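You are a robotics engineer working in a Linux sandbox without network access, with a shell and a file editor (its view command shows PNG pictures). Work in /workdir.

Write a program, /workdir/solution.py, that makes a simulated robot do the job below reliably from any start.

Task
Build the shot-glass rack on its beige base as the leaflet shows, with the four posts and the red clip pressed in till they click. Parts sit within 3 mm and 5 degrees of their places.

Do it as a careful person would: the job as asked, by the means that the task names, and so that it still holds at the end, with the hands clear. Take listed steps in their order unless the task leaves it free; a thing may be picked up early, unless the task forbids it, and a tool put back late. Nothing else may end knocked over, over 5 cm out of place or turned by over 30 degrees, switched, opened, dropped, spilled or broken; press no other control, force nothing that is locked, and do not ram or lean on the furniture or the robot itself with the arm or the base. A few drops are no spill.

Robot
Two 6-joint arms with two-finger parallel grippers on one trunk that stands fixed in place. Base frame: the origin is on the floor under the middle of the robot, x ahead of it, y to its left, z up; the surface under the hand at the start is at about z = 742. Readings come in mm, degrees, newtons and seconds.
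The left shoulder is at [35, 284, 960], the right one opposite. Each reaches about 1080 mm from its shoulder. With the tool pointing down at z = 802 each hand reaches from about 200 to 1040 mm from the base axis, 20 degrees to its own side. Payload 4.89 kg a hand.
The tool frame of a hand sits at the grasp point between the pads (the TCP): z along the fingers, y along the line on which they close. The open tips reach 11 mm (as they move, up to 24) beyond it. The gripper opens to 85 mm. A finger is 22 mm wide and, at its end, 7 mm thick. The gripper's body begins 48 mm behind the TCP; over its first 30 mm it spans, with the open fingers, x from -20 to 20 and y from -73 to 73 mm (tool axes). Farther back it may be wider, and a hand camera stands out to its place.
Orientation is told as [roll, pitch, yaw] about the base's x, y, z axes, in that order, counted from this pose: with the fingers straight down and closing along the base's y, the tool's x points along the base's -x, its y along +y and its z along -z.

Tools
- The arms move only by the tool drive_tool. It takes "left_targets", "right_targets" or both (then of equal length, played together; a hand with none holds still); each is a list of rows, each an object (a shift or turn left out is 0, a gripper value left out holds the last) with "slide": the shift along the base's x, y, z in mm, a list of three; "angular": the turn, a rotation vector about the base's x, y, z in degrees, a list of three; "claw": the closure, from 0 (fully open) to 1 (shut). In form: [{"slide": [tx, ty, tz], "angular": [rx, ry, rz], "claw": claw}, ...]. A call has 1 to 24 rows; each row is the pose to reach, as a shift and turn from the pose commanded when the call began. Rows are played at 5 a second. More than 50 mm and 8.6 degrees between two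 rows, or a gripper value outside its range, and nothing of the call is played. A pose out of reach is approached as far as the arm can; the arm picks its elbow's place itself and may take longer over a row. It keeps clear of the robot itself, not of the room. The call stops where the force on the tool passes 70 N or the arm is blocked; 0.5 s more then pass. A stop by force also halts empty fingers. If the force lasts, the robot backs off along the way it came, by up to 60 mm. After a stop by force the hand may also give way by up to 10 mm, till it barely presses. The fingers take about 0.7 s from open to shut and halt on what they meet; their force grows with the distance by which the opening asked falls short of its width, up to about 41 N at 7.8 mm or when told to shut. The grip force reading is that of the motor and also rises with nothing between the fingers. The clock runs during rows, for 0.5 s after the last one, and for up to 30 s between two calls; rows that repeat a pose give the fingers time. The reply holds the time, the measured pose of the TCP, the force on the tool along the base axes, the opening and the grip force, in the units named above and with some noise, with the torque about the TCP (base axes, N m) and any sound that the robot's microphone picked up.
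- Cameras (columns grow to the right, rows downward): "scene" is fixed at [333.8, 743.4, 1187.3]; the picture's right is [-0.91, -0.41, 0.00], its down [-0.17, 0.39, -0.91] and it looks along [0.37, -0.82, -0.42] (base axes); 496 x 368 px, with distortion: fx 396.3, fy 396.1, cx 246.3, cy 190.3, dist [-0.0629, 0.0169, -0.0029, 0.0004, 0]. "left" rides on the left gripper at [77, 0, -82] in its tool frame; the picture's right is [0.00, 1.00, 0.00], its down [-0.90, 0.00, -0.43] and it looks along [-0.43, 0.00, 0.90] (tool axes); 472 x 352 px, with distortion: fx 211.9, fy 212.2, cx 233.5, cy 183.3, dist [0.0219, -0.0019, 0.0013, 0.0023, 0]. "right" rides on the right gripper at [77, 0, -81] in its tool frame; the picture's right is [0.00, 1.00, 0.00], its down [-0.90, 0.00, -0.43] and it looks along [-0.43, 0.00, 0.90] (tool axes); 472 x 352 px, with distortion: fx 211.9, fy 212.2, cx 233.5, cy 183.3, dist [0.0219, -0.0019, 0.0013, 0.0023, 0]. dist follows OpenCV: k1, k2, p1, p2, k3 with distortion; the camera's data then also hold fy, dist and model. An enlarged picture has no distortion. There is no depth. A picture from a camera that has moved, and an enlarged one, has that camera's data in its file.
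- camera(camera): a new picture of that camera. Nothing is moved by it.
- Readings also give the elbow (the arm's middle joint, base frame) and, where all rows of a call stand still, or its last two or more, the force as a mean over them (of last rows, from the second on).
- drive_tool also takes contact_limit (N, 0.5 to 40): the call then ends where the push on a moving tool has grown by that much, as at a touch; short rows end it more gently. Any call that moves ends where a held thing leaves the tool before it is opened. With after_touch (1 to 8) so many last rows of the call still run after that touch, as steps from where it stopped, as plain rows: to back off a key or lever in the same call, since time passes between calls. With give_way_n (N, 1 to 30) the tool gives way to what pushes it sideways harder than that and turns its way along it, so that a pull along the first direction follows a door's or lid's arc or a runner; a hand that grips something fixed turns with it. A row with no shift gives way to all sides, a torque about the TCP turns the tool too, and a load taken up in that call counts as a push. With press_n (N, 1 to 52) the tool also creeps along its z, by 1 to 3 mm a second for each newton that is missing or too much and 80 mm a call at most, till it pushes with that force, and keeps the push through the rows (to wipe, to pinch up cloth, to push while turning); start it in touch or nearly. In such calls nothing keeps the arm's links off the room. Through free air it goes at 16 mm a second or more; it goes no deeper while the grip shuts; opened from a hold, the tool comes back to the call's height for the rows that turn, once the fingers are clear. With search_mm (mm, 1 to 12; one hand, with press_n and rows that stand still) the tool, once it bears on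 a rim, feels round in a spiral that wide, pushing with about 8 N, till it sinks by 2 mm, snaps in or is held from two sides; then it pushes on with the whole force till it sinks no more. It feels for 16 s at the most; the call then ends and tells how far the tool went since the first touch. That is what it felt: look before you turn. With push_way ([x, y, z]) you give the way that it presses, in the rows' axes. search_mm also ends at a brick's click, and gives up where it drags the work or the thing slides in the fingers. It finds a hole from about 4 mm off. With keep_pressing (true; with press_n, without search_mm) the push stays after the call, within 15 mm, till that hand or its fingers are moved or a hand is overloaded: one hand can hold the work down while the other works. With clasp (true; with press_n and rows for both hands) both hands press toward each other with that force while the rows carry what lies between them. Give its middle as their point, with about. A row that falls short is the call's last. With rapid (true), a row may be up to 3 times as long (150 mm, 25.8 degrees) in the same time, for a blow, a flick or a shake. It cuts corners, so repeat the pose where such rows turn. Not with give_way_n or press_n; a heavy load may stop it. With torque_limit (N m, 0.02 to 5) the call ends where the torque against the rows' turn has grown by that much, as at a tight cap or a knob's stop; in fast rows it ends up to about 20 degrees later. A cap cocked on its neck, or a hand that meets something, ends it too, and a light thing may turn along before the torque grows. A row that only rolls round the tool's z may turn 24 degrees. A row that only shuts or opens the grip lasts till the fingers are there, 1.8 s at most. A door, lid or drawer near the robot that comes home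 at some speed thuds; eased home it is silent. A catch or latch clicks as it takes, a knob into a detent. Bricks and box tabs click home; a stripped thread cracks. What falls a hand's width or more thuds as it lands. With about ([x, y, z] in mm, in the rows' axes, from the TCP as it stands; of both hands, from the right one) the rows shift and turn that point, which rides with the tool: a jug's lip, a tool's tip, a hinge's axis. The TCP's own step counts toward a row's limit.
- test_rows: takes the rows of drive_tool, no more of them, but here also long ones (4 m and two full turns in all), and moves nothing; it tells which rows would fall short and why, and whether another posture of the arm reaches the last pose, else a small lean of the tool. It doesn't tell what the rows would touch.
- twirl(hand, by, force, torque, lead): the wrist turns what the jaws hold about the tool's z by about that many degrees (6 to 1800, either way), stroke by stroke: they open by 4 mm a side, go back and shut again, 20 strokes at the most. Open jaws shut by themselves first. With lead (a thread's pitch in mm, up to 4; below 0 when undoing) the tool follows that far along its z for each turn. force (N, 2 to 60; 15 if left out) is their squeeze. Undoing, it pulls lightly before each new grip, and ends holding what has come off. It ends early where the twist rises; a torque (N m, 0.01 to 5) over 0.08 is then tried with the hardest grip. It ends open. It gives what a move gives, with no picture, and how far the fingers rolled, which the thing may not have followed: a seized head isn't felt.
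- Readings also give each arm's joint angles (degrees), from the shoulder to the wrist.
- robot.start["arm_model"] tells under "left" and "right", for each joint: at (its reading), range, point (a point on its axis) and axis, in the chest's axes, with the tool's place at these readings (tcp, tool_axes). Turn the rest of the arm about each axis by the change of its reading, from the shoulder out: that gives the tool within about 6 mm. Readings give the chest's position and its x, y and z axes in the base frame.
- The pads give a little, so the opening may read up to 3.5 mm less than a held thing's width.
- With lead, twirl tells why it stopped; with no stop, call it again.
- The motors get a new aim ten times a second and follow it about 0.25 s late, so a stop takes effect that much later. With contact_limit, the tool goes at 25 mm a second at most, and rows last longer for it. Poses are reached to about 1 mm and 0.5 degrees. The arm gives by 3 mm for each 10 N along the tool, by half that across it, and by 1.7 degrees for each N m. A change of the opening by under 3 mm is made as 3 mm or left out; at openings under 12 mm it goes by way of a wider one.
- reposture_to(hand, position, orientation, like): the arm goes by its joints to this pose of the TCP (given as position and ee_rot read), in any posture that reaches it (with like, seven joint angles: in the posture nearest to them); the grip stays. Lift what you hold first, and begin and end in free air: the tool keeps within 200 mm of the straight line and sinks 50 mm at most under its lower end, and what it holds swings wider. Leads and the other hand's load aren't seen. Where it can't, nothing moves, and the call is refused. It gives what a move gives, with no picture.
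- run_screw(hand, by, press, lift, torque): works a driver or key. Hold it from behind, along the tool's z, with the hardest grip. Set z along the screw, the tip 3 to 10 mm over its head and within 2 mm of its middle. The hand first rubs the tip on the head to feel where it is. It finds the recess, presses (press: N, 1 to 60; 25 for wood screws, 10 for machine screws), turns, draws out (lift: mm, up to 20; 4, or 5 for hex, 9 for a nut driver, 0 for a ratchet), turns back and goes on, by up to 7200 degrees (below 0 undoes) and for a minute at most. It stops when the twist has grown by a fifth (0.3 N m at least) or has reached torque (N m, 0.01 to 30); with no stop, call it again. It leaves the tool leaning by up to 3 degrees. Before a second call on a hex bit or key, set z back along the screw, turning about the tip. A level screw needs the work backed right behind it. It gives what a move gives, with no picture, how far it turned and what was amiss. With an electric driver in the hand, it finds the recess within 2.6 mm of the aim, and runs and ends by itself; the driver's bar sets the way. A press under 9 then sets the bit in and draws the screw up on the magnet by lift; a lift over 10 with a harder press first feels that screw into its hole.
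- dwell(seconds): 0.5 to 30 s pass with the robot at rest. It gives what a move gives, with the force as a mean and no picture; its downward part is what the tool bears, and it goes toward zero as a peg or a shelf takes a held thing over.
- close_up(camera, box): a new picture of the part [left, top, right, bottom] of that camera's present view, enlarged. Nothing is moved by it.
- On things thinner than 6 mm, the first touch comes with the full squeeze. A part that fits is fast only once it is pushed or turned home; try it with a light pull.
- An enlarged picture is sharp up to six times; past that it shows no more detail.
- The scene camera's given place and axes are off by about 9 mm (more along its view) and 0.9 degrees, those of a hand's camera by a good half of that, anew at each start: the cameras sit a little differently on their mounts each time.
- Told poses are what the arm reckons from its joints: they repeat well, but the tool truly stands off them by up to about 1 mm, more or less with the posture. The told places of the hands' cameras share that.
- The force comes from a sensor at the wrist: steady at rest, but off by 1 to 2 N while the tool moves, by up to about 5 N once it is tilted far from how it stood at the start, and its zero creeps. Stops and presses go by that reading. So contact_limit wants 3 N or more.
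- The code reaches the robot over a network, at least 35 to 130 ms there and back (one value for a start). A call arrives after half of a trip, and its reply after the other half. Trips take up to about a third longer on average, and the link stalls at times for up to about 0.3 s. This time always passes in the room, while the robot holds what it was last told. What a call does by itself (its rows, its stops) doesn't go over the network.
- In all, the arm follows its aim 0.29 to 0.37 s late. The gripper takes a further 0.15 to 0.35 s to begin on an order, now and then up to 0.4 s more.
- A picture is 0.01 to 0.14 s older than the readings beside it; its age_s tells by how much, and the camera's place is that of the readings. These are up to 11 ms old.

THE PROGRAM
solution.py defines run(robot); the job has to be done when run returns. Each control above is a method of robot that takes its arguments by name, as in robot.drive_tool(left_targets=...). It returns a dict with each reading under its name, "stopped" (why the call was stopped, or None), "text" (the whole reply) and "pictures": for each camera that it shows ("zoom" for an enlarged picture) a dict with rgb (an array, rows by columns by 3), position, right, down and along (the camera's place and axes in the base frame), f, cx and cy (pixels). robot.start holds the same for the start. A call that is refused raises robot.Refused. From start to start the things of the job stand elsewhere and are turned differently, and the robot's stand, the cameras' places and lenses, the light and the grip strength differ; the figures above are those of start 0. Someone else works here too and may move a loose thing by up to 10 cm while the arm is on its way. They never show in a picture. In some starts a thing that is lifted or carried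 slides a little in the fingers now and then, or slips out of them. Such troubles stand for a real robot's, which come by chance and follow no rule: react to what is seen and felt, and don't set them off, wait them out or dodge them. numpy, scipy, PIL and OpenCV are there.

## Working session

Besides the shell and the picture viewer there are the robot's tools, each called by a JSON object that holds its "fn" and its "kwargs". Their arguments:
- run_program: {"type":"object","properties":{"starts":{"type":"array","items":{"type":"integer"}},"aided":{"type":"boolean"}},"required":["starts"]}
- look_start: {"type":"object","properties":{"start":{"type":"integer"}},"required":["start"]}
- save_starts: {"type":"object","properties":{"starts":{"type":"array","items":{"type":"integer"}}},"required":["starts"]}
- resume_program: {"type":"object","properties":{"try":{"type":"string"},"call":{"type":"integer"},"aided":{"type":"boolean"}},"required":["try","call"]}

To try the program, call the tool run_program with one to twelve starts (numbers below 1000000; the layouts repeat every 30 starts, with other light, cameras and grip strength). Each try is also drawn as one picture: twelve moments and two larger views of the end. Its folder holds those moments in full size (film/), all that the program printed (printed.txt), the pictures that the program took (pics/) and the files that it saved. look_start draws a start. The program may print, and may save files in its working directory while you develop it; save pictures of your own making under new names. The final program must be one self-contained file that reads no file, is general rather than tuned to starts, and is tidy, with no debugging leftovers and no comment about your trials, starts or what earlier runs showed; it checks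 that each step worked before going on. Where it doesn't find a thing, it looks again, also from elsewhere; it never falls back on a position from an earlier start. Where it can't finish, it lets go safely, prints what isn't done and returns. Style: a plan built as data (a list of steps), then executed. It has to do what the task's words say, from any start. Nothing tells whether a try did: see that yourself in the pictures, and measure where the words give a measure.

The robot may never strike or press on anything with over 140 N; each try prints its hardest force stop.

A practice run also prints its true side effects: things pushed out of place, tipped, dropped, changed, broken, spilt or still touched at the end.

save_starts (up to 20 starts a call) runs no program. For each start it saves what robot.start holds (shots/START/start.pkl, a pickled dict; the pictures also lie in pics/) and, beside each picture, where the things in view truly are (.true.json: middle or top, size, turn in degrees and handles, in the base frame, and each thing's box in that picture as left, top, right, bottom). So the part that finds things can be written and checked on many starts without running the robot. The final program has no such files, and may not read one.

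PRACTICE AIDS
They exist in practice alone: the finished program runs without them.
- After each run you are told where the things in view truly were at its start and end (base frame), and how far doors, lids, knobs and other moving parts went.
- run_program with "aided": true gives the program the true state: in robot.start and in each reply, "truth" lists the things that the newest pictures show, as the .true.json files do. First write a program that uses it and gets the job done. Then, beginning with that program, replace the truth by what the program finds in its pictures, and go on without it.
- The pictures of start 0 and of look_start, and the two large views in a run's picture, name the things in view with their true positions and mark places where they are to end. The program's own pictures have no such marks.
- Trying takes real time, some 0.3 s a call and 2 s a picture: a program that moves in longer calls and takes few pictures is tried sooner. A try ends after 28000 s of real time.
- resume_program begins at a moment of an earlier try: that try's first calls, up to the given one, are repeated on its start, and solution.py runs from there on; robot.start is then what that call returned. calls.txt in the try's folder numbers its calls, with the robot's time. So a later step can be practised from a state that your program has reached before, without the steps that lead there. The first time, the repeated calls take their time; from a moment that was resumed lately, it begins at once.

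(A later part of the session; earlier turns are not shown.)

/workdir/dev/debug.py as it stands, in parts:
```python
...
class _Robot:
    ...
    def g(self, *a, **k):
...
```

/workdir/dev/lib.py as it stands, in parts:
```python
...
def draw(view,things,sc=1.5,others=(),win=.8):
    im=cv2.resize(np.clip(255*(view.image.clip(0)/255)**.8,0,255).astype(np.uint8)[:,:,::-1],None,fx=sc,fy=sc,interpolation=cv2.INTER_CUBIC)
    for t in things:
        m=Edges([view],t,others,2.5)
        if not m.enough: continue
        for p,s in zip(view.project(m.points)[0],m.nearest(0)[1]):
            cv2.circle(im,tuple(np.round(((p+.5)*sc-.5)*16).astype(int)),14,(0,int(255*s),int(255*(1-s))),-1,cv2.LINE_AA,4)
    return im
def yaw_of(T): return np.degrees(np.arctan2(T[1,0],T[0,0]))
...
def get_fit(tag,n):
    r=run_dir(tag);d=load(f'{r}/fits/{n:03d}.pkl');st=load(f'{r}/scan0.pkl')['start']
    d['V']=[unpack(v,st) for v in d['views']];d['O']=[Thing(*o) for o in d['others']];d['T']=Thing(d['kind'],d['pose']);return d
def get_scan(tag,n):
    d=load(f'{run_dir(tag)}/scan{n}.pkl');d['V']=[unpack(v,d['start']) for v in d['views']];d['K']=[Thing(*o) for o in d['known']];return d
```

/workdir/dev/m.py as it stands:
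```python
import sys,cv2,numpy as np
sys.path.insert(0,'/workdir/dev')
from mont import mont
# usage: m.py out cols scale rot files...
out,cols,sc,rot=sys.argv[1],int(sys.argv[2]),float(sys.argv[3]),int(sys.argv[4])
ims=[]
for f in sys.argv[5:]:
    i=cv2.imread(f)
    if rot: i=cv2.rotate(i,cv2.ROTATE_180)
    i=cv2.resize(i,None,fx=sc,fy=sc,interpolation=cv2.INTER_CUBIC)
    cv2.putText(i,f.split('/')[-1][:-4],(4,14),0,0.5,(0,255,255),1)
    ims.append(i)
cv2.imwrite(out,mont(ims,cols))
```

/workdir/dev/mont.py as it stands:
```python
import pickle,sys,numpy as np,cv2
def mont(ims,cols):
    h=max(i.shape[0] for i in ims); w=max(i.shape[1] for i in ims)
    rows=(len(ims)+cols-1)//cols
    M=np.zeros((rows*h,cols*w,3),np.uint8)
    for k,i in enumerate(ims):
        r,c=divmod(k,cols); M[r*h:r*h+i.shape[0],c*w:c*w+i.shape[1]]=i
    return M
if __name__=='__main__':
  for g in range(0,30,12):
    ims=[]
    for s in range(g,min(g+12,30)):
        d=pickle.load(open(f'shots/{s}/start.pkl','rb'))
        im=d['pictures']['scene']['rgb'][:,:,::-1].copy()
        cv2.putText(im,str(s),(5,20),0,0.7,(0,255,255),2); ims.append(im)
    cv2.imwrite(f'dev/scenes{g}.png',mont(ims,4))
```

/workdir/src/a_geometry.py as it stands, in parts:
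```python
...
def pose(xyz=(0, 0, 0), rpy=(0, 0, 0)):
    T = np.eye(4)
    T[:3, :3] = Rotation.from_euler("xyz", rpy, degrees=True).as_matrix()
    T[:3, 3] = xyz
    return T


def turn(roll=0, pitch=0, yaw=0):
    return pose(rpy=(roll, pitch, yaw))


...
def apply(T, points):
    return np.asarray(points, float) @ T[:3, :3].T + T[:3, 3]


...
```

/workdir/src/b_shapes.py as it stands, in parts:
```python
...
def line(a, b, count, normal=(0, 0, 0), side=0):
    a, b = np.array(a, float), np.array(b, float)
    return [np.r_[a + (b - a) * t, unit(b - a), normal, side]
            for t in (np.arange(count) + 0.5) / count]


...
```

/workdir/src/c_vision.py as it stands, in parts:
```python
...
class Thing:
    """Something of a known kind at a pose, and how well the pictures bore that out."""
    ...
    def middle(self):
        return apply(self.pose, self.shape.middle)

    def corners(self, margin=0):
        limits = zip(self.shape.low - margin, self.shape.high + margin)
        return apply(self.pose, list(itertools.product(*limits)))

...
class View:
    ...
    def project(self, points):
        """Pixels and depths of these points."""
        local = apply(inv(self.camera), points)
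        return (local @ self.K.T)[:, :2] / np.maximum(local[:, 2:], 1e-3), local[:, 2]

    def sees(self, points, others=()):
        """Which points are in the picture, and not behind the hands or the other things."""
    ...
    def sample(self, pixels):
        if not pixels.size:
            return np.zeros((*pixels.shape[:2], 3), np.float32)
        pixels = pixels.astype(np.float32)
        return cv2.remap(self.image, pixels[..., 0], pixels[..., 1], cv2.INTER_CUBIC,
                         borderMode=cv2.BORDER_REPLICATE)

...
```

{"fn": "run_program", "kwargs": {"starts": [0,1,2,3], "aided": true}}

```text
start 0: the program ran to its end; ended at 694 s after 410 calls; force stops 0; side effects: none; picture: runs/010_start0/film.png
truly, at the start (base frame, mm): glass rack base middle [663.0, -22.0, 762.0], turned -83.0 degrees; long divider middle [627.0, -228.0, 771.0], turned 21.0 degrees; long divider middle [651.0, -291.0, 771.0], turned 21.0 degrees; long divider middle [687.0, -386.0, 771.0], turned 21.0 degrees; short divider middle [639.0, -259.0, 771.0], turned 21.0 degrees; short divider middle [663.0, -323.0, 771.0], turned 21.0 degrees; short divider middle [675.0, -355.0, 771.0], turned 21.0 degrees; short divider middle [699.0, -418.0, 771.0], turned 21.0 degrees; long rail middle [684.0, 162.0, 749.0], turned -6.0 degrees; short rail middle [630.0, 237.0, 749.0], turned -3.0 degrees; long rail middle [716.0, 283.0, 749.0], turned 0.0 degrees; short rail middle [639.0, 341.0, 749.0], turned 1.0 degrees; corner post middle [848.0, 84.0, 783.0], turned -91.0 degrees; corner post middle [847.0, 34.0, 783.0], turned -91.0 degrees; corner post middle [855.0, 216.0, 751.0], turned 62.0 degrees; corner post middle [846.0, -66.0, 783.0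], turned -91.0 degrees
truly, at the end (base frame, mm): glass rack base middle [664.0, -21.0, 762.0], turned -83.0 degrees; long divider middle [667.0, -21.0, 772.0], turned 97.0 degrees; long divider middle [711.0, -16.0, 772.0], turned 97.0 degrees; long divider middle [623.0, -26.0, 772.0], turned 97.0 degrees; short divider middle [665.0, 1.0, 773.0], turned 7.0 degrees; short divider middle [670.0, -43.0, 773.0], turned 7.0 degrees; short divider middle [659.0, 45.0, 773.0], turned 7.0 degrees; short divider middle [675.0, -86.0, 773.0], turned 7.0 degrees; long rail middle [573.0, -32.0, 832.0], turned -83.0 degrees; short rail middle [654.0, 95.0, 831.0], turned 7.0 degrees; long rail middle [762.0, -10.0, 832.0], turned -83.0 degrees; short rail middle [681.0, -137.0, 831.0], turned 7.0 degrees; corner post middle [748.0, 106.0, 807.0], turned -22.0 degrees; corner post middle [586.0, -149.0, 807.0], turned -141.0 degrees; corner post middle [775.0, -126.0, 807.0], turned 78.0 degrees; corner post middle [559.0, 84.0, 807.0], turned -26.0 degrees

start 1: the program ran to its end; ended at 866 s after 536 calls; force stops 0; side effects: none; picture: runs/010_start1/film.png
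truly, at the start (base frame, mm): glass rack base middle [548.0, -14.0, 762.0], turned -90.0 degrees; long divider middle [616.0, -225.0, 771.0], turned -14.0 degrees; long divider middle [600.0, -291.0, 771.0], turned -14.0 degrees; long divider middle [576.0, -390.0, 771.0], turned -14.0 degrees; short divider middle [608.0, -258.0, 771.0], turned -14.0 degrees; short divider middle [592.0, -324.0, 771.0], turned -14.0 degrees; short divider middle [584.0, -357.0, 771.0], turned -14.0 degrees; short divider middle [568.0, -423.0, 771.0], turned -14.0 degrees; long rail middle [626.0, 176.0, 749.0], turned 0.0 degrees; short rail middle [597.0, 225.0, 749.0], turned 3.0 degrees; long rail middle [613.0, 271.0, 749.0], turned -1.0 degrees; short rail middle [510.0, 324.0, 749.0], turned -5.0 degrees; corner post middle [750.0, -149.0, 751.0], turned 44.0 degrees; corner post middle [761.0, -99.0, 751.0], turned -176.0 degrees; corner post middle [765.0, 231.0, 751.0], turned 95.0 degrees; corner post middle [723.0, -43.0, 783.0], turned -81.0 degrees
truly, at the end (base frame, mm): glass rack base middle [550.0, -14.0, 762.0], turned -90.0 degrees; long divider middle [616.0, -224.0, 771.0], turned -14.0 degrees; long divider middle [600.0, -290.0, 771.0], turned -14.0 degrees; long divider middle [553.0, -14.0, 772.0], turned 90.0 degrees; short divider middle [553.0, -80.0, 773.0], turned 0.0 degrees; short divider middle [553.0, 52.0, 773.0], turned 0.0 degrees; short divider middle [553.0, -36.0, 773.0], turned 0.0 degrees; short divider middle [553.0, 8.0, 773.0], turned 0.0 degrees; long rail middle [458.0, -14.0, 832.0], turned -90.0 degrees; short rail middle [553.0, 103.0, 831.0], turned 0.0 degrees; long rail middle [648.0, -14.0, 832.0], turned -90.0 degrees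; short rail middle [553.0, -132.0, 831.0], turned 0.0 degrees; corner post middle [648.0, -131.0, 807.0], turned -121.0 degrees; corner post middle [458.0, -131.0, 807.0], turned -178.0 degrees; corner post middle [648.0, 103.0, 807.0], turned 131.0 degrees; corner post middle [458.0, 103.0, 807.0], turned 0.0 degrees

start 2: the program ran to its end; ended at 797 s after 467 calls; force stops 0; side effects: none; picture: runs/010_start2/film.png
truly, at the start (base frame, mm): glass rack base middle [554.0, 102.0, 762.0], turned -8.0 degrees; long divider middle [581.0, -59.0, 771.0], turned 2.0 degrees; long divider middle [582.0, -127.0, 771.0], turned 2.0 degrees; long divider middle [585.0, -229.0, 771.0], turned 2.0 degrees; short divider middle [582.0, -93.0, 771.0], turned 2.0 degrees; short divider middle [583.0, -161.0, 771.0], turned 2.0 degrees; short divider middle [584.0, -195.0, 771.0], turned 2.0 degrees; short divider middle [586.0, -263.0, 771.0], turned 2.0 degrees; long rail middle [543.0, 319.0, 749.0], turned -2.0 degrees; short rail middle [605.0, 373.0, 749.0], turned 0.0 degrees; long rail middle [586.0, 420.0, 749.0], turned 2.0 degrees; short rail middle [682.0, 469.0, 749.0], turned 0.0 degrees; corner post middle [788.0, 291.0, 751.0], turned 25.0 degrees; corner post middle [638.0, 257.0, 751.0], turned -1.0 degrees; corner post middle [758.0, -65.0, 751.0], turned 126.0 degrees; corner post middle [813.0, 402.0, 750.0], turned -10.0 degrees
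truly, at the end (base frame, mm): glass rack base middle [556.0, 103.0, 762.0], turned -8.0 degrees; long divider middle [556.0, 106.0, 772.0], turned -8.0 degrees; long divider middle [562.0, 149.0, 772.0], turned -8.0 degrees; long divider middle [550.0, 62.0, 772.0], turned -8.0 degrees; short divider middle [622.0, 97.0, 773.0], turned 82.0 degrees; short divider middle [491.0, 115.0, 773.0], turned 82.0 degrees; short divider middle [578.0, 103.0, 773.0], turned 82.0 degrees; short divider middle [534.0, 109.0, 773.0], turned 82.0 degrees; long rail middle [570.0, 199.0, 832.0], turned -8.0 degrees; short rail middle [672.0, 90.0, 836.0], turned 82.0 degrees; long rail middle [543.0, 11.0, 832.0], turned -8.0 degrees; short rail middle [441.0, 122.0, 831.0], turned 82.0 degrees; corner post middle [685.0, 183.0, 807.0], turned -17.0 degrees; corner post middle [427.0, 28.0, 807.0], turned -97.0 degrees; corner post middle [454.0, 216.0, 807.0], turned 22.0 degrees; corner post middle [659.0, -5.0, 807.0], turned 71.0 degrees

start 3: the program ran to its end; ended at 961 s after 592 calls; force stops 0; side effects: none; picture: runs/010_start3/film.png
truly, at the start (base frame, mm): glass rack base middle [565.0, 3.0, 762.0], turned -85.0 degrees; long divider middle [502.0, -236.0, 771.0], turned 35.0 degrees; long divider middle [540.0, -292.0, 771.0], turned 35.0 degrees; long divider middle [598.0, -376.0, 771.0], turned 35.0 degrees; short divider middle [521.0, -264.0, 771.0], turned 35.0 degrees; short divider middle [560.0, -320.0, 771.0], turned 35.0 degrees; short divider middle [579.0, -348.0, 771.0], turned 35.0 degrees; short divider middle [618.0, -404.0, 771.0], turned 35.0 degrees; long rail middle [565.0, 173.0, 749.0], turned 179.0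 degrees; short rail middle [605.0, 223.0, 749.0], turned 0.0 degrees; long rail middle [579.0, 267.0, 749.0], turned 2.0 degrees; short rail middle [576.0, 328.0, 749.0], turned -6.0 degrees; corner post middle [733.0, 214.0, 751.0], turned -100.0 degrees; corner post middle [749.0, 54.0, 783.0], turned -94.0 degrees; corner post middle [745.0, 4.0, 783.0], turned -94.0 degrees; corner post middle [744.0, -86.0, 751.0], turned 170.0 degrees
truly, at the end (base frame, mm): glass rack base middle [568.0, 5.0, 762.0], turned -85.0 degrees; long divider middle [571.0, 5.0, 772.0], turned 95.0 degrees; long divider middle [615.0, 9.0, 772.0], turned 95.0 degrees; long divider middle [527.0, 1.0, 772.0], turned 95.0 degrees; short divider middle [570.0, 27.0, 773.0], turned 5.0 degrees; short divider middle [573.0, -17.0, 773.0], turned 5.0 degrees; short divider middle [566.0, 71.0, 773.0], turned 5.0 degrees; short divider middle [577.0, -61.0, 773.0], turned 5.0 degrees; long rail middle [665.0, 14.0, 815.0], turned 94.0 degrees; short rail middle [409.0, 300.0, 765.0], turned 0.0 degrees; long rail middle [477.0, -3.0, 832.0], turned -85.0 degrees; short rail middle [410.0, 300.0, 749.0], turned 0.0 degrees; corner post middle [487.0, -120.0, 807.0], turned 4.0 degrees; corner post middle [656.0, 129.0, 807.0], turned -55.0 degrees; corner post middle [467.0, 113.0, 807.0], turned -27.0 degrees; corner post middle [744.0, -86.0, 751.0], turned 170.0 degrees
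```

```bash
cd /workdir && grep -v "inspect base" runs/010_start0/log.txt | cut -c1-190 | sed -n '1,22p;75,200p'
```

```text
    0 #0 survey
   38 #32 base [666.  -20.4 740.9] [('leaflet', 0.36, 1000, -88), ('pump stand', 0.74, 775, 456), ('long divider', 0.61, 627, -226), ('long divider', 0.48, 687, -385), ('long divider', 0.48,
   38 #32 pick long divider 
   65 #36   fit001 look_at long divider q 0.71 [-0.1 -0.3  0.   0.  -0.   0.1]
   70 #38     R {'contact_limit': 5}  gap 20.00 F [-0.4, -0.3, -1.0] z 801.60 
   72 #39     R {} 1.00 gap 4.00 F [-0.3, -0.5, -0.8] z 801.60 
   73 #40 place  long divider
   82 #46   fit004 inspect long divider q 0.60 [-0.8  0.1 -0.1  0.2  0.   0. ]
   86 #48     R {'contact_limit': 6}  gap 4.00 F [-0.2, -0.4, 2.7] z 802.80 
   86 #48 left 0.31 [-0.3 -0.3 -0.3  0.   0.  -0. ]
   89 #49     R {'press_n': 10}  gap 4.00 F [-2.9, -2.1, 9.9] z 802.70 
   89 #49 pressed [-0.3 -0.3 -0.2  0.   0.  -0. ]
   92 #53   fit007 inspect long divider q 0.80 [-0.1  0.3  0.2  0.  -0.  -0. ]
   92 #53 seated 0.80 [-0.2  0.2  0.2  0.  -0.  -0. ]
   92 #53 pick long divider 
  102 #59   fit008 look_at long divider q 0.71 [-0.2 -0.   0.   0.  -0.   0.1]
  107 #61     R {'contact_limit': 5}  gap 20.00 F [-0.2, -0.5, -0.5] z 802.60 
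  109 #62     R {} 1.00 gap 4.00 F [0.1, -1.8, 0.1] z 802.60 
  110 #63 place  long divider
  119 #69   fit011 inspect long divider q 0.66 [-0.8  0.  -0.4  0.3  0.2  0.1]
  124 #71     R {'contact_limit': 6}  gap 4.00 F [-1.6, -0.8, 3.6] z 803.60 
  124 #71 left 0.55 [-0.1 -0.4 -0.5  0.1 -0.1  0.1]
  279 #168 pick short divider 
  289 #174   fit043 look_at short divider q 0.59 [-0.8  2.   0.  -0.  -0.   0. ]
  294 #176     R {'contact_limit': 5}  gap 20.00 F [0.0, -0.1, -1.0] z 801.70 
  296 #177     R {} 1.00 gap 4.00 F [0.6, -0.5, -1.0] z 801.70 
  297 #178 place  short divider
  305 #184   fit046 inspect short divider q 0.57 [ 0.6  0.8 -0.3  0.2  0.   0.2]
  311 #186     R {'contact_limit': 6}  gap 4.00 F [0.2, 0.0, -0.4] z 802.40 stopped in row 16 (right hand): touch
  311 #186 left 0.12 [ 0.1  0.2 -0.1 -0.1 -0.2 -0.1]
  313 #187     R {'press_n': 10}  gap 4.00 F [-3.0, -1.0, 10.1] z 802.30 
  313 #187 pressed [-0.3 -0.1 -0.  -0.1  0.  -0. ]
  317 #191   fit049 inspect short divider q 0.62 [-0.3 -0.1  0.1  0.1 -0.2 -0.1]
  317 #191 seated 0.62 [-0.2  0.   0.1  0.1 -0.2 -0.1]
  317 #191   route clip [ 861.2 -172.9  759.4] 0.50 3.8 right0 open16 right0
  317 #191 pick clip 
  327 #197   fit050 look_at clip q 0.58 [ 0.1  0.9  0.  -0.  -0.  -0.5]
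  332 #199     R {'contact_limit': 5}  gap 16.10 F [0.1, -0.3, -1.0] z 791.80 
  334 #200     R {} 1.00 gap 5.90 F [0.1, 0.1, -0.4] z 791.80 
  335 #201 place  clip
  343 #207   fit053 inspect clip q 0.70 [ 0.5 -0.3 -0.5 -0.   0.2  0.1]
  347 #209     R {'contact_limit': 6}  gap 5.90 F [0.0, -0.4, -0.5] z 813.00 stopped in row 6 (right hand): touch
  347 #209 left 1.73 [-0.3 -0.2 -1.7 -0.  -0.2 -0.2]
  352 #210     R {'press_n': 48}  gap 5.90 F [-12.1, -7.7, 47.7] z 811.70 heard: snap
  352 #210 pressed [-0.5 -0.7 -0.4  0.  -0.  -0.1]
  355 #214   fit056 inspect clip q 0.69 [-0.9  0.3  1.  -0.  -1.3 -0.4]
  355 #214 seated 0.69 [-0.  -0.2  1.  -0.  -1.3 -0.3]
  355 #214   route post [848.2  34.1 782.9] 0.83 2.2 left0 open32 left0
  355 #214   route post [849.4  84.1 782.9] 0.77 2.1 left0 open32 left0
  355 #214   route post [845.7 -64.6 782.9] 0.75 2.0 right0 open32 right0
  355 #214   route post [857.1 216.1 750.9] 0.63 6.2 left0 open32 right0
  355 #214 pick post 
  367 #220   fit057 look_at post q 0.79 [ 0.2  0.2 -0.   0.   0.   0. ]
  372 #222     R {'contact_limit': 5}  gap 31.90 F [0.1, 0.0, -1.2] z 802.80 
  373 #223     R {} 1.00 gap 20.00 F [0.4, -0.3, -0.7] z 802.90 
  374 #224 place  post
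  382 #230   fit060 inspect post q 0.52 [-0.5 -0.   0.8  0.1  0.3 -0. ]
  386 #232     R {'contact_limit': 6}  gap 19.60 F [0.3, 0.3, -0.8] z 828.40 stopped in row 6 (right hand): touch
  386 #232 left 1.41 [ 0.1  0.  -1.4 -0.2 -0.1  0.1]
  391 #233     R {'press_n': 48}  gap 19.60 F [-8.5, -4.4, 45.6] z 812.90 heard: snap
  391 #233 pressed [-0.3 -1.6 14.1 -0.4  0.3  0.2]
  394 #237   fit063 inspect post q 0.84 [ 0.   0.7  0.7 -0.2 -0.  -0. ]
  394 #237 seated 0.84 [ 0.2 -0.2  0.7 -0.2 -0.   0.3]
  394 #237   route post [848.2  34.1 782.9] 0.83 2.1 left0 open32 left0
  394 #237   route post [849.4  84.1 782.9] 0.77 2.0 left0 open32 left0
  394 #237   route post [857.1 216.1 750.9] 0.63 6.2 left0 open32 right0
  394 #237 pick post 
  408 #243   fit064 look_at post q 0.79 [-0.2  0.3 -0.   0.  -0.   0. ]
  413 #245     L {'contact_limit': 5}  gap 31.90 F [-0.3, -0.6, 0.2] z 803.70 
  415 #246     L {} 1.00 gap 19.60 F [-0.5, -0.2, 0.6] z 803.60 
  416 #247 place  post
  426 #253   fit067 inspect post q 0.68 [-0.4  0.5  0.5  0.5  0.1 -0. ]
  430 #255     L {'contact_limit': 6}  gap 19.60 F [-0.1, -0.4, 1.5] z 829.00 stopped in row 6 (left hand): touch
  430 #255 left 1.36 [ 0.3  0.4 -1.4  0.   0.1 -0.2]
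  434 #256     L {'press_n': 48}  gap 19.60 F [-8.7, 6.0, 46.1] z 815.10 heard: snap
  434 #256 pressed [-1.4 -0.7 12.5 -0.1  0.7 -0.1]
  438 #260   fit070 inspect post q 0.60 [-0.7  0.8  0.1 -0.2 -0.3 -0. ]
  438 #260 seated 0.60 [ 0.2 -0.4  0.1 -0.2 -0.3  0.2]
  438 #260   route post [848.2  34.1 782.9] 0.83 2.1 left0 open32 left0
  438 #260   route post [857.1 216.1 750.9] 0.63 6.2 left0 open32 right0
  438 #260 pick post 
  451 #266   fit071 look_at post q 0.81 [ 0.1 -0.1  0.   0.  -0.   0. ]
  456 #268     L {'contact_limit': 5}  gap 32.30 F [-0.4, -0.6, 0.5] z 803.60 
  457 #269     L {} 1.00 gap 19.60 F [-0.4, -0.3, 0.7] z 803.60 
  459 #270 place  post
  466 #276   fit074 inspect post q 0.52 [ 0.6  1.2  0.2  0.4 -0.2  0. ]
  470 #278     L {'contact_limit': 6}  gap 19.60 F [-0.6, -0.7, 1.4] z 828.90 stopped in row 6 (left hand): touch
  470 #278 left 1.72 [ 0.   0.1 -1.7 -0.1  0.3  0.2]
  474 #279     L {'press_n': 48}  gap 19.60 F [-7.5, 4.2, 47.3] z 807.60 heard: snap
  474 #279 pressed [-0.7  2.4 19.6  0.3  0.3  0.2]
  478 #283   fit077 inspect post q 0.58 [ 0.1 -0.4  1.2  0.1  0.3 -0. ]
  478 #283 seated 0.58 [-0.1 -0.1  1.2  0.1  0.3 -0.2]
  478 #283   route post [857.1 216.1 750.9] 0.63 6.2 left0 open32 right0
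  478 #283 pick post 
  490 #289   fit078 look_at post q 0.76 [-1.4  0.4  0.   0.  -0.   0.1]
  495 #291     L {'contact_limit': 5}  gap 32.30 F [-0.2, -0.5, 0.6] z 766.50 
  496 #292     L {} 1.00 gap 19.60 F [-0.3, -0.7, 0.4] z 766.50 
  498 #293 hand_over 
  502 #296   fit079 check_load post q 0.83 [-0.5 -0.  -0.9  0.  -0.2 -0. ]
  511 #300     R {'contact_limit': 5}  gap 32.30 F [1.8, 0.0, -0.5] z 1000.10 
  513 #301     R {} 1.00 gap 20.00 F [1.7, -1.0, -0.4] z 1000.00 
  520 #304 place  post
  528 #309   fit082 inspect post q 0.46 [-0.5  0.8 -0.5  0.1 -0.1  0. ]
  532 #311     R {'contact_limit': 6}  gap 19.60 F [0.7, -0.3, -0.2] z 827.70 stopped in row 6 (right hand): touch
  532 #311 left 1.45 [ 0.1 -0.5 -1.4  0.  -0.  -0.1]
  536 #312     R {'press_n': 48}  gap 19.60 F [-7.7, -6.5, 48.0] z 807.40 heard: snap
  536 #312 pressed [-2.3 -0.  18.9  0.3  0.5 -0. ]
  540 #316   fit085 inspect post q 0.70 [-0.3 -1.2 -0.3  0.1 -0.2  0. ]
  540 #316 seated 0.70 [-0.3  0.1 -0.3  0.1 -0.2 -0.3]
  540 #316   route long rail [686.1 161.6 748.9] 0.76 3.2 left0 open33 left0
  540 #316   route long rail [718.3 282.5 748.9] 0.74 3.2 left0 open33 left0
  540 #316 pick long rail 
  552 #322   fit086 look_at long rail q 0.81 [-1.1  0.3 -0.   0.   0.  -0.1]
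  557 #324     L {'contact_limit': 5}  gap 33.20 F [-0.3, -0.5, 0.8] z 766.10 
  558 #325     L {} 1.00 gap 22.00 F [-0.4, -0.4, 0.7] z 766.20 
  560 #326 place  long rail
  568 #332   fit089 inspect long rail q 0.54 [ 0.7  0.4  3.3 -0.1  3.9  0.4]
  570 #335   fit092 inspect long rail q 0.86 [ 0.4  0.2  1.2 -0.2  0.6 -0.2]
  574 #337     L {'contact_limit': 6}  gap 22.00 F [-1.3, -0.8, 4.2] z 850.10 
  574 #337 left -0.21 [-0.4  0.2  0.2 -0.   0.2  0.1]
  576 #338     L {'press_n': 10}  gap 22.00 F [-3.0, -0.5, 8.5] z 850.10 
  576 #338 pressed [-0.4  0.2  0.2 -0.   0.2  0.1]
  579 #342   fit095 inspect long rail q 0.73 [-0.  -0.2  0.1 -0.1 -0.  -0.1]
  579 #342 seated 0.73 [-0.3 -0.1  0.1 -0.1 -0.  -0.1]
  579 #342 pick long rail 
  588 #347   fit096 look_at long rail q 0.77 [-0.8  0.4 -0.  -0.  -0.  -0. ]
  593 #349     L {'contact_limit': 5}  gap 32.80 F [-0.1, -0.4, 0.5] z 766.70 
  595 #350     L {} 1.00 gap 22.00 F [-0.1, -0.5, 0.6] z 766.80 
  596 #351 place  long rail
  605 #357   fit099 inspect long rail q 0.82 [ 0.7  0.5 -0.5 -0.3 -0.2  0.3]
  609 #359     L {'contact_limit': 6}  gap 22.00 F [-0.5, -0.2, 0.8] z 849.00 stopped in row 8 (left hand): touch
  609 #359 left 0.78 [-0.4 -0.2 -0.8 -0.   0.3 -0. ]
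  611 #360     L {'press_n': 10}  gap 22.00 F [-2.3, 1.4, 9.4] z 848.90 
  611 #360 pressed [-0.5 -0.1 -0.7  0.1  0.4 -0. ]
  614 #364   fit102 inspect long rail q 0.71 [ 0.  -0.4  0.4 -0.4  0.   0.1]
  614 #364 seated 0.71 [ 0.1 -0.4  0.4 -0.4  0.   0. ]
  614 #364   route short rail [640.6 341.6 748.9] 0.73 3.0 left0 open33 left0
  614 #364   route short rail [631.6 238.6 748.9] 0.64 3.0 left0 open33 left0
  614 #364 pick short rail 
  624 #369   fit103 look_at short rail q 0.90 [-0.4  0.5  0.   0.  -0.  -0. ]
  628 #371     L {'contact_limit': 5}  gap 32.80 F [-0.4, -0.8, 1.0] z 766.60 
  630 #372     L {} 1.00 gap 22.00 F [-0.4, -0.4, 0.8] z 766.60 
  631 #373 place  short rail
  641 #379   fit106 inspect short rail q 0.86 [-0.1  0.7 -0.4 -0.  -0.5  0.2]
  645 #381     L {'contact_limit': 6}  gap 22.00 F [-0.6, -0.8, 1.3] z 848.40 stopped in row 8 (left hand): touch
  645 #381 left 0.18 [-0.1 -0.7 -0.2  0.3  0.1  0.1]
  647 #382     L {'press_n': 10}  gap 22.00 F [-1.7, 0.1, 9.2] z 848.40 
  647 #382 pressed [-0.2 -0.5 -0.2  0.2  0.1 -0. ]
```

```bash
cd /workdir && for s in 0 1 2 3; do echo == $s; grep -E "TROUBLE|left the tool|thud|end;|Error" runs/010_start$s/log.txt | cut -c1-190; done
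```

```text
== 0
  694 #410 end; real 704.86 cpu 39.93
== 1
  103 #59 TROUBLE in pick the long divider is not where it was
  150 #92 TROUBLE in pick the long divider is not where it was
  196 #125 TROUBLE in pick the long divider is not where it was
  242 #158 TROUBLE in pick the long divider is not where it was
  866 #536 end; real 906.56 cpu 112.80
== 2
  796 #467 end; real 837.26 cpu 50.69
== 3
  527 #312 TROUBLE in pick the fingers met something on their way to the post
  582 #348 TROUBLE in pick the fingers met something on their way to the post
  723 #441 TROUBLE in place the base is not where it was
  804 #489 TROUBLE in place the base is not where it was
  868 #527 TROUBLE in pick the short rail is not where it was
  918 #561 TROUBLE in pick the short rail is not where it was
  961 #592 end; real 996.73 cpu 154.30
```

```bash
cd /workdir && grep -v "inspect base" runs/010_start1/log.txt | cut -c1-150 | sed -n '14,34p'; grep -E "seated|pressed|left " runs/010_start2/log.txt | cut -c1-100 | tail -27; grep -v "inspect base" runs/010_start2/log.txt | cut -c1-150 | tail -42 | head -24; grep -A14 "pick post" runs/010_start3/log.txt | tail -32 | head -8 | cut -c1-150;  python dev/m.py /tmp/a.png 3 0.8 0 runs/010_start1/fits/00[89].jpg runs/010_start1/fits/010.jpg
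```

```text
   93 #53 seated 0.80 [-0.   0.3 -0.1  0.  -0.1 -0.1]
   93 #53 pick long divider 
  103 #59   fit008 look_at long divider q 0.29 [ 0.7 -0.4  0.  -0.  -0.  -0.1]
  103 #59 TROUBLE in pick the long divider is not where it was
  103 #59 recover
  115 #67 survey
  125 #87 base [552.2 -13.7 741.1] [('leaflet', 0.43, 900, -27), ('pump stand', 0.62, 675, 454), ('long divider', 0.56, 559, -280), ('long divider', 0
  125 #87 pick long divider 
  150 #92   fit009 look_at long divider q 0.14 [ 4.1 -1.5  0.   0.   0.   0.1]
  150 #92 TROUBLE in pick the long divider is not where it was
  150 #92 recover
  162 #100 survey
  173 #120 base [552.2 -13.7 741.1] [('leaflet', 0.35, 900, -27), ('pump stand', 0.62, 675, 453), ('long divider', 0.57, 559, -280), ('long divider', 
  173 #120 pick long divider 
  196 #125   fit010 look_at long divider q 0.29 [-4.6  0.9  0.  -0.  -0.  -0.1]
  196 #125 TROUBLE in pick the long divider is not where it was
  196 #125 recover
  208 #133 survey
  219 #153 base [552.2 -13.7 741.1] [('leaflet', 0.37, 900, -25), ('pump stand', 0.61, 675, 453), ('long divider', 0.54, 559, -280), ('long divider', 
  219 #153 pick long divider 
  242 #158   fit011 look_at long divider q 0.00 [-0.1 -0.2  0.   0.  -0.  -0.2]
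  570 #323 pressed [-1.9  0.1 14.2  0.2  0.6  0. ]
  574 #327 seated 0.64 [ 0.   0.2  0.8  0.2 -0.  -0.2]
  625 #355 left 1.61 [-0.3  0.1 -1.6  0.1 -0.2  0. ]
  630 #356 pressed [-2.5 -0.9 19.6 -0.4  0.5  0. ]
  633 #360 seated 0.69 [-0.2  0.1  0.6  0.1  0.5  0. ]
  664 #378     L {'contact_limit': 6}  gap 22.00 F [-0.4, -0.8, 1.1] z 848.80 stopped in row 8 (left
  664 #378 left 0.10 [ 0.1  0.3 -0.1  0.1 -0.   0.1]
  666 #379 pressed [ 0.1  0.3 -0.   0.2 -0.   0.2]
  669 #383 seated 0.89 [-0.2  0.5  0.4  0.  -0.1 -0.2]
  698 #400     L {'contact_limit': 6}  gap 22.00 F [-0.4, -1.5, 0.9] z 848.10 stopped in row 8 (left
  698 #400 left 0.36 [-0.5  0.7 -0.4  0.  -0.2  0. ]
  700 #401 pressed [-0.5  0.8 -0.4  0.  -0.2  0. ]
  703 #405 seated 0.86 [-0.7  0.4  0.3 -0.1 -0.  -0.3]
  732 #422     L {'contact_limit': 6}  gap 22.00 F [-0.7, -1.4, -0.1] z 854.80 stopped in row 8 (lef
  732 #422 left 5.86 [-0.1  0.2 -5.9 -0.8  0.2  0. ]
  736 #427     L {'contact_limit': 6}  gap 22.00 F [-0.5, -1.1, 0.4] z 864.60 stopped in row 4 (left
  736 #427 left 15.46 [ -0.1  -0.5 -15.5  -0.1   0.1  -0. ]
  741 #432     L {'contact_limit': 6}  gap 22.00 F [-0.6, -1.0, -0.5] z 855.80 stopped in row 7 (lef
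  741 #432 left 7.01 [-0.2 -0.1 -7.  -0.2 -0.   0. ]
  745 #434 pressed [ 0.2  0.4 -5.  -0.8  0.3  0.1]
  748 #438 seated 0.72 [-1.   0.5  4.1  0.2  2.5 -0.3]
  778 #455     L {'contact_limit': 6}  gap 22.00 F [-0.9, -1.1, -0.3] z 856.30 stopped in row 7 (lef
  778 #455 left 7.29 [-0.4  0.3 -7.3  0.   0.  -0. ]
  784 #460     L {'contact_limit': 6}  gap 22.00 F [-0.3, -0.9, 1.0] z 848.70 stopped in row 8 (left
  784 #460 left -0.48 [-0.3  0.5  0.5 -0.1 -0.   0. ]
  786 #461 pressed [-0.6  0.7  0.5 -0.1 -0.   0. ]
  789 #465 seated 0.96 [ 0.6  0.7 -0.3  0.1  0.2  0.1]
  698 #400     L {'contact_limit': 6}  gap 22.00 F [-0.4, -1.5, 0.9] z 848.10 stopped in row 8 (left hand): touch
  698 #400 left 0.36 [-0.5  0.7 -0.4  0.  -0.2  0. ]
  700 #401     L {'press_n': 10}  gap 22.00 F [-2.6, 0.0, 9.3] z 848.10 
  700 #401 pressed [-0.5  0.8 -0.4  0.  -0.2  0. ]
  703 #405   fit103 inspect long rail q 0.86 [-0.9  0.8  0.3 -0.1 -0.  -0.2]
  703 #405 seated 0.86 [-0.7  0.4  0.3 -0.1 -0.  -0.3]
  703 #405   route short rail [605.  375.1 749. ] 0.61 3.1 left0 open33 left0
  703 #405   route short rail [682.7 471.4 749. ] 0.60 3.2 left0 open33 left0
  703 #405 pick short rail 
  712 #410   fit104 look_at short rail q 0.88 [-0.3 -1.6  0.   0.  -0.  -0.3]
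  716 #412     L {'contact_limit': 5}  gap 32.80 F [-0.2, -0.8, 1.1] z 767.00 
  718 #413     L {} 1.00 gap 22.00 F [-1.1, -1.3, 3.0] z 767.20 
  720 #414 place  short rail
  729 #420   fit107 inspect short rail q 0.88 [-0.6  0.4 -0.2  0.2 -0.3  0.3]
  732 #422     L {'contact_limit': 6}  gap 22.00 F [-0.7, -1.4, -0.1] z 854.80 stopped in row 8 (left hand): touch
  732 #422 left 5.86 [-0.1  0.2 -5.9 -0.8  0.2  0. ]
  733 #425   fit110 inspect short rail q 0.87 [-0.  -0.  -0.   0.1 -1.4 -0.1]
  736 #427     L {'contact_limit': 6}  gap 22.00 F [-0.5, -1.1, 0.4] z 864.60 stopped in row 4 (left hand): touch
  736 #427 left 15.46 [ -0.1  -0.5 -15.5  -0.1   0.1  -0. ]
  738 #430   fit113 inspect short rail q 0.87 [ 0.2  0.2 -0.4 -0.  -0.1 -0. ]
  741 #432     L {'contact_limit': 6}  gap 22.00 F [-0.6, -1.0, -0.5] z 855.80 stopped in row 7 (left hand): touch
  741 #432 left 7.01 [-0.2 -0.1 -7.  -0.2 -0.   0. ]
  745 #434     L {'press_n': 10}  gap 22.00 F [0.9, -0.7, 5.3] z 853.80 
  745 #434 pressed [ 0.2  0.4 -5.  -0.8  0.3  0.1]
  482 #289     R {} 1.00 gap 20.00 F [0.6, 0.0, 2.9] z 1000.80 
  489 #292 place  post
  497 #297   fit079 inspect base q 0.89 [ 0.7 -1.5  0.  -0.  -0.  -0. ]
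  497 #297   fit080 inspect base q 0.81 [ 0.2  0.5 -0.1  0.  -0.1 -0. ]
  497 #297   fit081 inspect post q 0.66 [-0.6  0.7  2.2 -0.1  0.   0. ]
  501 #299     R {'contact_limit': 6}  gap 20.00 F [0.4, -0.3, 2.3] z 830.60 stopped in row 6 (right hand): touch
  501 #299 left 1.83 [-0.4  0.3 -1.8  0.4  0.3 -0.2]
  506 #300     R {'press_n': 48}  gap 20.00 F [-12.3, -3.5, 48.2] z 806.90 heard: snap
```

View /tmp/a.png

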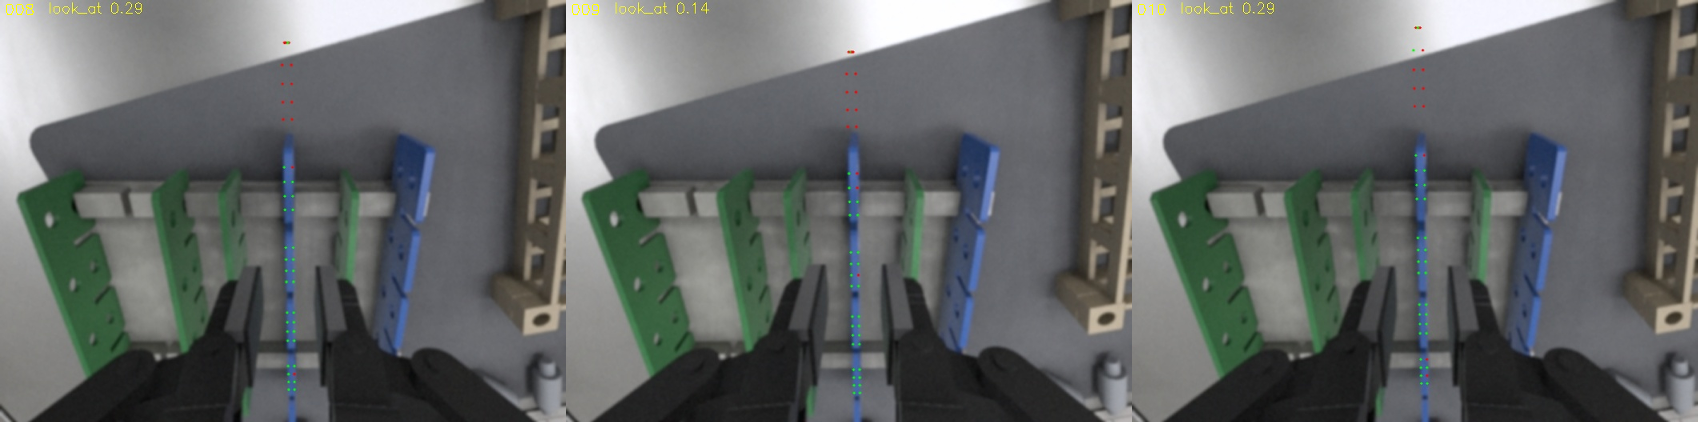

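```bash
cd /workdir && python dev/m.py /tmp/a.png 1 1 0 runs/010_start2/fits/113.jpg runs/010_start2/fits/116.jpg; grep -B7 -A1 TROUBLE runs/010_start3/log.txt | cut -c1-170 | sed -n '1,9p;20,40p'; ls runs/010_start2/pics | tail -5
```

```text
  509 #304   fit083 inspect base q 0.78 [ 0.2  0.3 -0.   0.1 -0.1 -0. ]
  509 #304   fit084 inspect post q 0.68 [ 0.2 -1.5  0.6  0.2  0.4 -0. ]
  509 #304 seated 0.68 [-0.2  0.   0.6  0.2  0.4 -0.2]
  509 #304   route post [745.4 -86.2 750.8] 0.75 18.5 right10 open28 left0
  509 #304 pick post 
  523 #310   fit085 look_at post q 0.85 [-0.3  0.1  0.  -0.  -0.  -0.2]
  527 #312     R {'contact_limit': 5}  gap 28.40 F [0.0, -0.3, 1.3] z 777.10 stopped in row 13 (right hand): touch
  527 #312 TROUBLE in pick the fingers met something on their way to the post
  527 #312 recover
  719 #436   fit103 inspect base q 0.40 [-0.  -0.1  0.5  0.1  0.1 -0. ]
  719 #436   fit104 inspect short rail q 0.94 [-0.1 -0.1  0.3  0.1 -0.2  0.1]
  722 #438     L {'contact_limit': 6}  gap 22.00 F [0.6, -0.9, 1.0] z 856.10 stopped in row 6 (left hand): touch
  722 #438 left 7.58 [ 0.4 -0.1 -7.6  0.1 -0.3 -0.1]
  723 #441   fit105 inspect base q 0.47 [-0.3  0.  -0.  -0.   0.   0. ]
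  723 #441   fit106 inspect base q 0.39 [ 0.2 -0.4  0.7  0.2  0.1 -0.1]
  723 #441 TROUBLE in place the base is not where it was
  723 #441 recover
--
  762 #474 pick short rail 
  787 #479   fit107 look_at short rail q 0.95 [-1.1  1.2  0.  -0.   0.  -0.1]
  792 #481     L {'contact_limit': 5}  gap 32.80 F [0.4, -0.4, 0.8] z 766.10 
  794 #482     L {} 1.00 gap 22.00 F [0.7, -0.4, 0.6] z 766.20 
  795 #483 place  short rail
  804 #489   fit108 inspect base q 0.42 [-0.2 -0.6 -0.  -0.   0.   0. ]
  804 #489   fit109 inspect base q 0.39 [ 0.2  0.4  0.6  0.1  0.  -0. ]
  804 #489 TROUBLE in place the base is not where it was
  804 #489 recover
  815 #493     L {'contact_limit': 5}  gap 22.00 F [0.8, 0.3, 0.8] z 782.10 stopped in row 19 (left hand): touch
  830 #502 survey
  843 #522 base [572.2   4.4 740.8] [('leaflet', 0.44, 894, -32), ('pump stand', 0.6, 676, 453), ('short rail', 0.45, 614, -285), ('short rail', 0.41, 509, -356), ('post 
506_zoom.png
512_left.json
512_left.png
513_zoom.json
513_zoom.png
```

View /tmp/a.png

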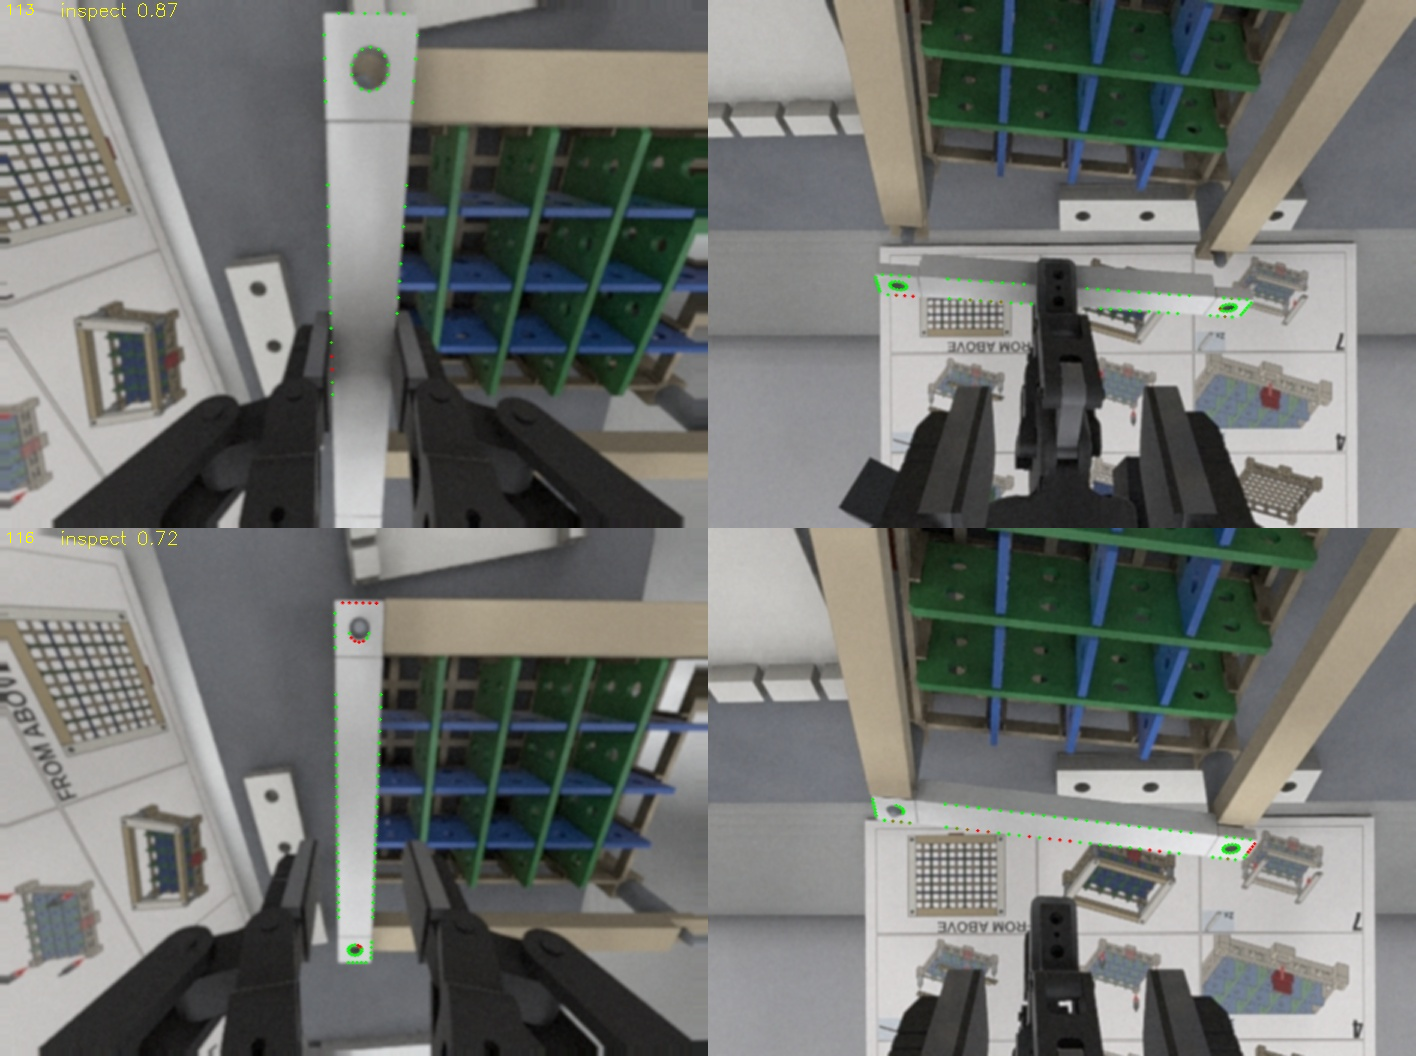

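```bash
cd /workdir && cat > dev/t11.py <<'E'
from lib import *
d=get_fit('010_start3',85); v=d['V'][0]
print([(t.kind,t.middle.round(1),round(yaw_of(t.pose),1)) for t in d['O'] if t.kind in('base','post holder')], Thing('post',d['out']).middle, d['out'][:3,2], v.tool)
S=get_scan('010_start3',1)
H=[t for t in S['K'] if t.kind=='post holder'][0]; P=Thing('post',d['out'])
vs=sorted(S['V'],key=lambda v:-v.sees(P.corners(40)).mean()*v.f/norm(v.eye-P.middle)**2)[:2]
cv2.imwrite('/tmp/a.png',mont([draw(v,[P,H],1.4)]+[draw(w,[P,H],1.4) for w in vs],3))
E
python dev/t11.py
```

```text
[('base', array([569.5,   3.6, 761.8]), np.float64(-85.3)), ('post holder', array([746.4,  28.5, 750.1]), np.float64(85.4))] [745.02 -86.16 750.84] [ 0.98 -0.18  0.  ] [[ -0.98   0.18   0.04 726.33]
 [  0.18   0.97   0.17 -98.55]
 [ -0.     0.18  -0.98 839.46]
 [  0.     0.     0.     1.  ]]
```

View /tmp/a.png

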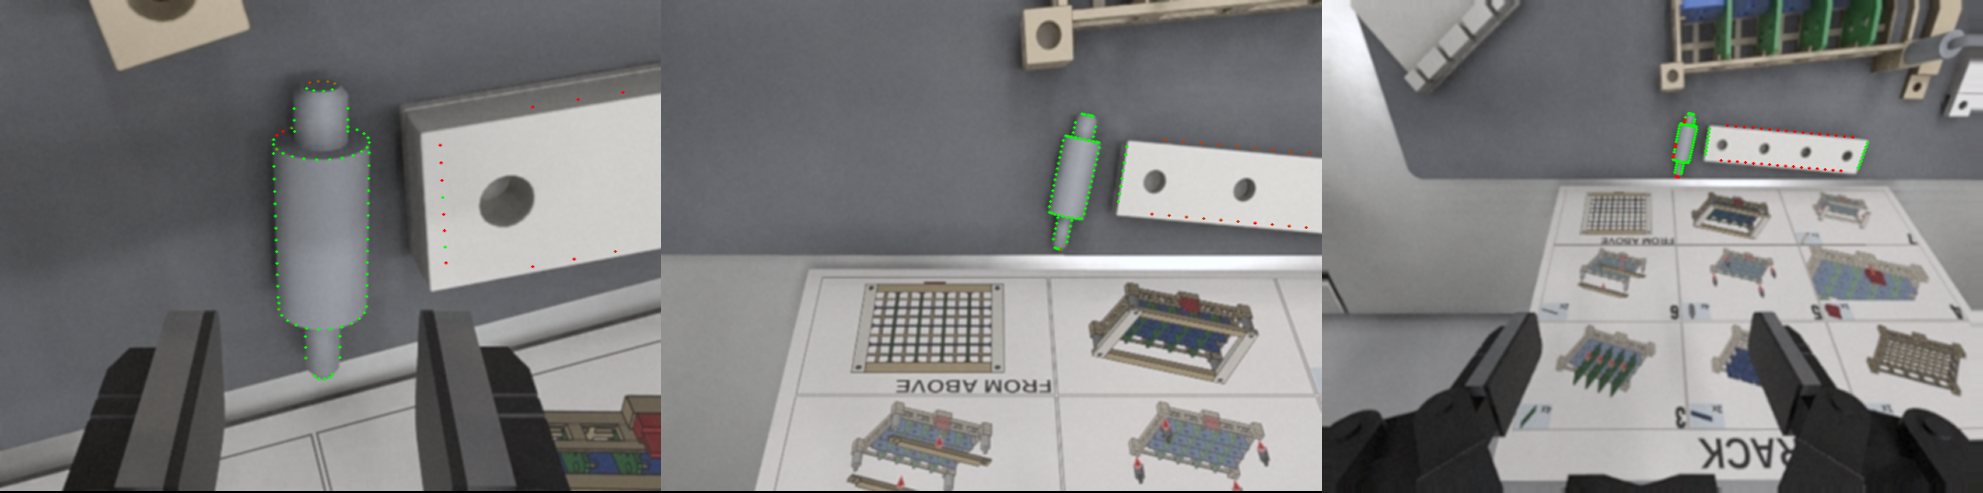

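```bash
cd /workdir && cat > dev/t12.py <<'E'
from lib import *
S=get_scan('010_start3',1); tz=S['K'][0].pose[2,3]
H=[t for t in S['K'] if t.kind=='post holder'][0]
def rect(T,h,size,sc,n=3):
    c=apply(T,(0,0,h)); pts=apply(T,[(x*size[0]/2,y*size[1]/2,h) for x in(-1,1) for y in(-1,1)])
    vs=sorted(S['V'],key=lambda v:-v.sees(pts).mean()*v.f/norm(v.eye-c)**2)[:n]
    X,Y=np.meshgrid(np.arange(-size[0]/2,size[0]/2,1/sc),np.arange(-size[1]/2,size[1]/2,1/sc))
    P=apply(T,np.c_[X.ravel(),Y.ravel(),np.full(X.size,h)])
    return [v.sample(v.project(P)[0].reshape(*X.shape,2)) for v in vs],vs
def best_h(T,size,hs):
    for h in hs:
        ims,_=rect(T,h,size,1,4); g=np.array([cv2.Laplacian(cv2.GaussianBlur(i.mean(2),(0,0),1),-1) for i in ims]); g/=g.std((1,2),keepdims=True)
        print(h,round(float((g.mean(0)**2).mean()),3),end=' | ')
    print()
best_h(H.pose,(200,50),np.arange(16,23,1.))
D=pose((560,-320,tz),(0,0,35)); best_h(D,(180,260),np.arange(2,28,2.))
def show(T,h,size,sc):
    im=np.clip(np.mean(rect(T,h,size,sc)[0],0),0,255).astype(np.uint8)[:,:,::-1].copy()
    for x in range(-150,151,10):
        u=int((x+size[0]/2)*sc); cv2.line(im,(u,0),(u,12 if x%50 else 25),(0,0,255),1)
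        u=int((x+size[1]/2)*sc); cv2.line(im,(0,u),(12 if x%50 else 25,u),(0,0,255),1)
    return im
a=show(H.pose,20,(220,60),4); b=show(D@turn(yaw=90),20,(280,180),3); c=show(D@turn(yaw=90),5,(280,180),3)
im=np.zeros((240+540,1680,3),np.uint8); im[:240,:880]=a; im[240:,:840]=b; im[240:,840:]=c; cv2.imwrite('/tmp/a.png',im)
E
python dev/t12.py
```

```text
16.0 0.59 | 17.0 0.596 | 18.0 0.591 | 19.0 0.575 | 20.0 0.551 | 21.0 0.523 | 22.0 0.498 | 
2.0 0.445 | 4.0 0.459 | 6.0 0.434 | 8.0 0.373 | 10.0 0.317 | 12.0 0.308 | 14.0 0.359 | 16.0 0.466 | 18.0 0.597 | 20.0 0.671 | 22.0 0.629 | 24.0 0.509 | 26.0 0.392 | 
```

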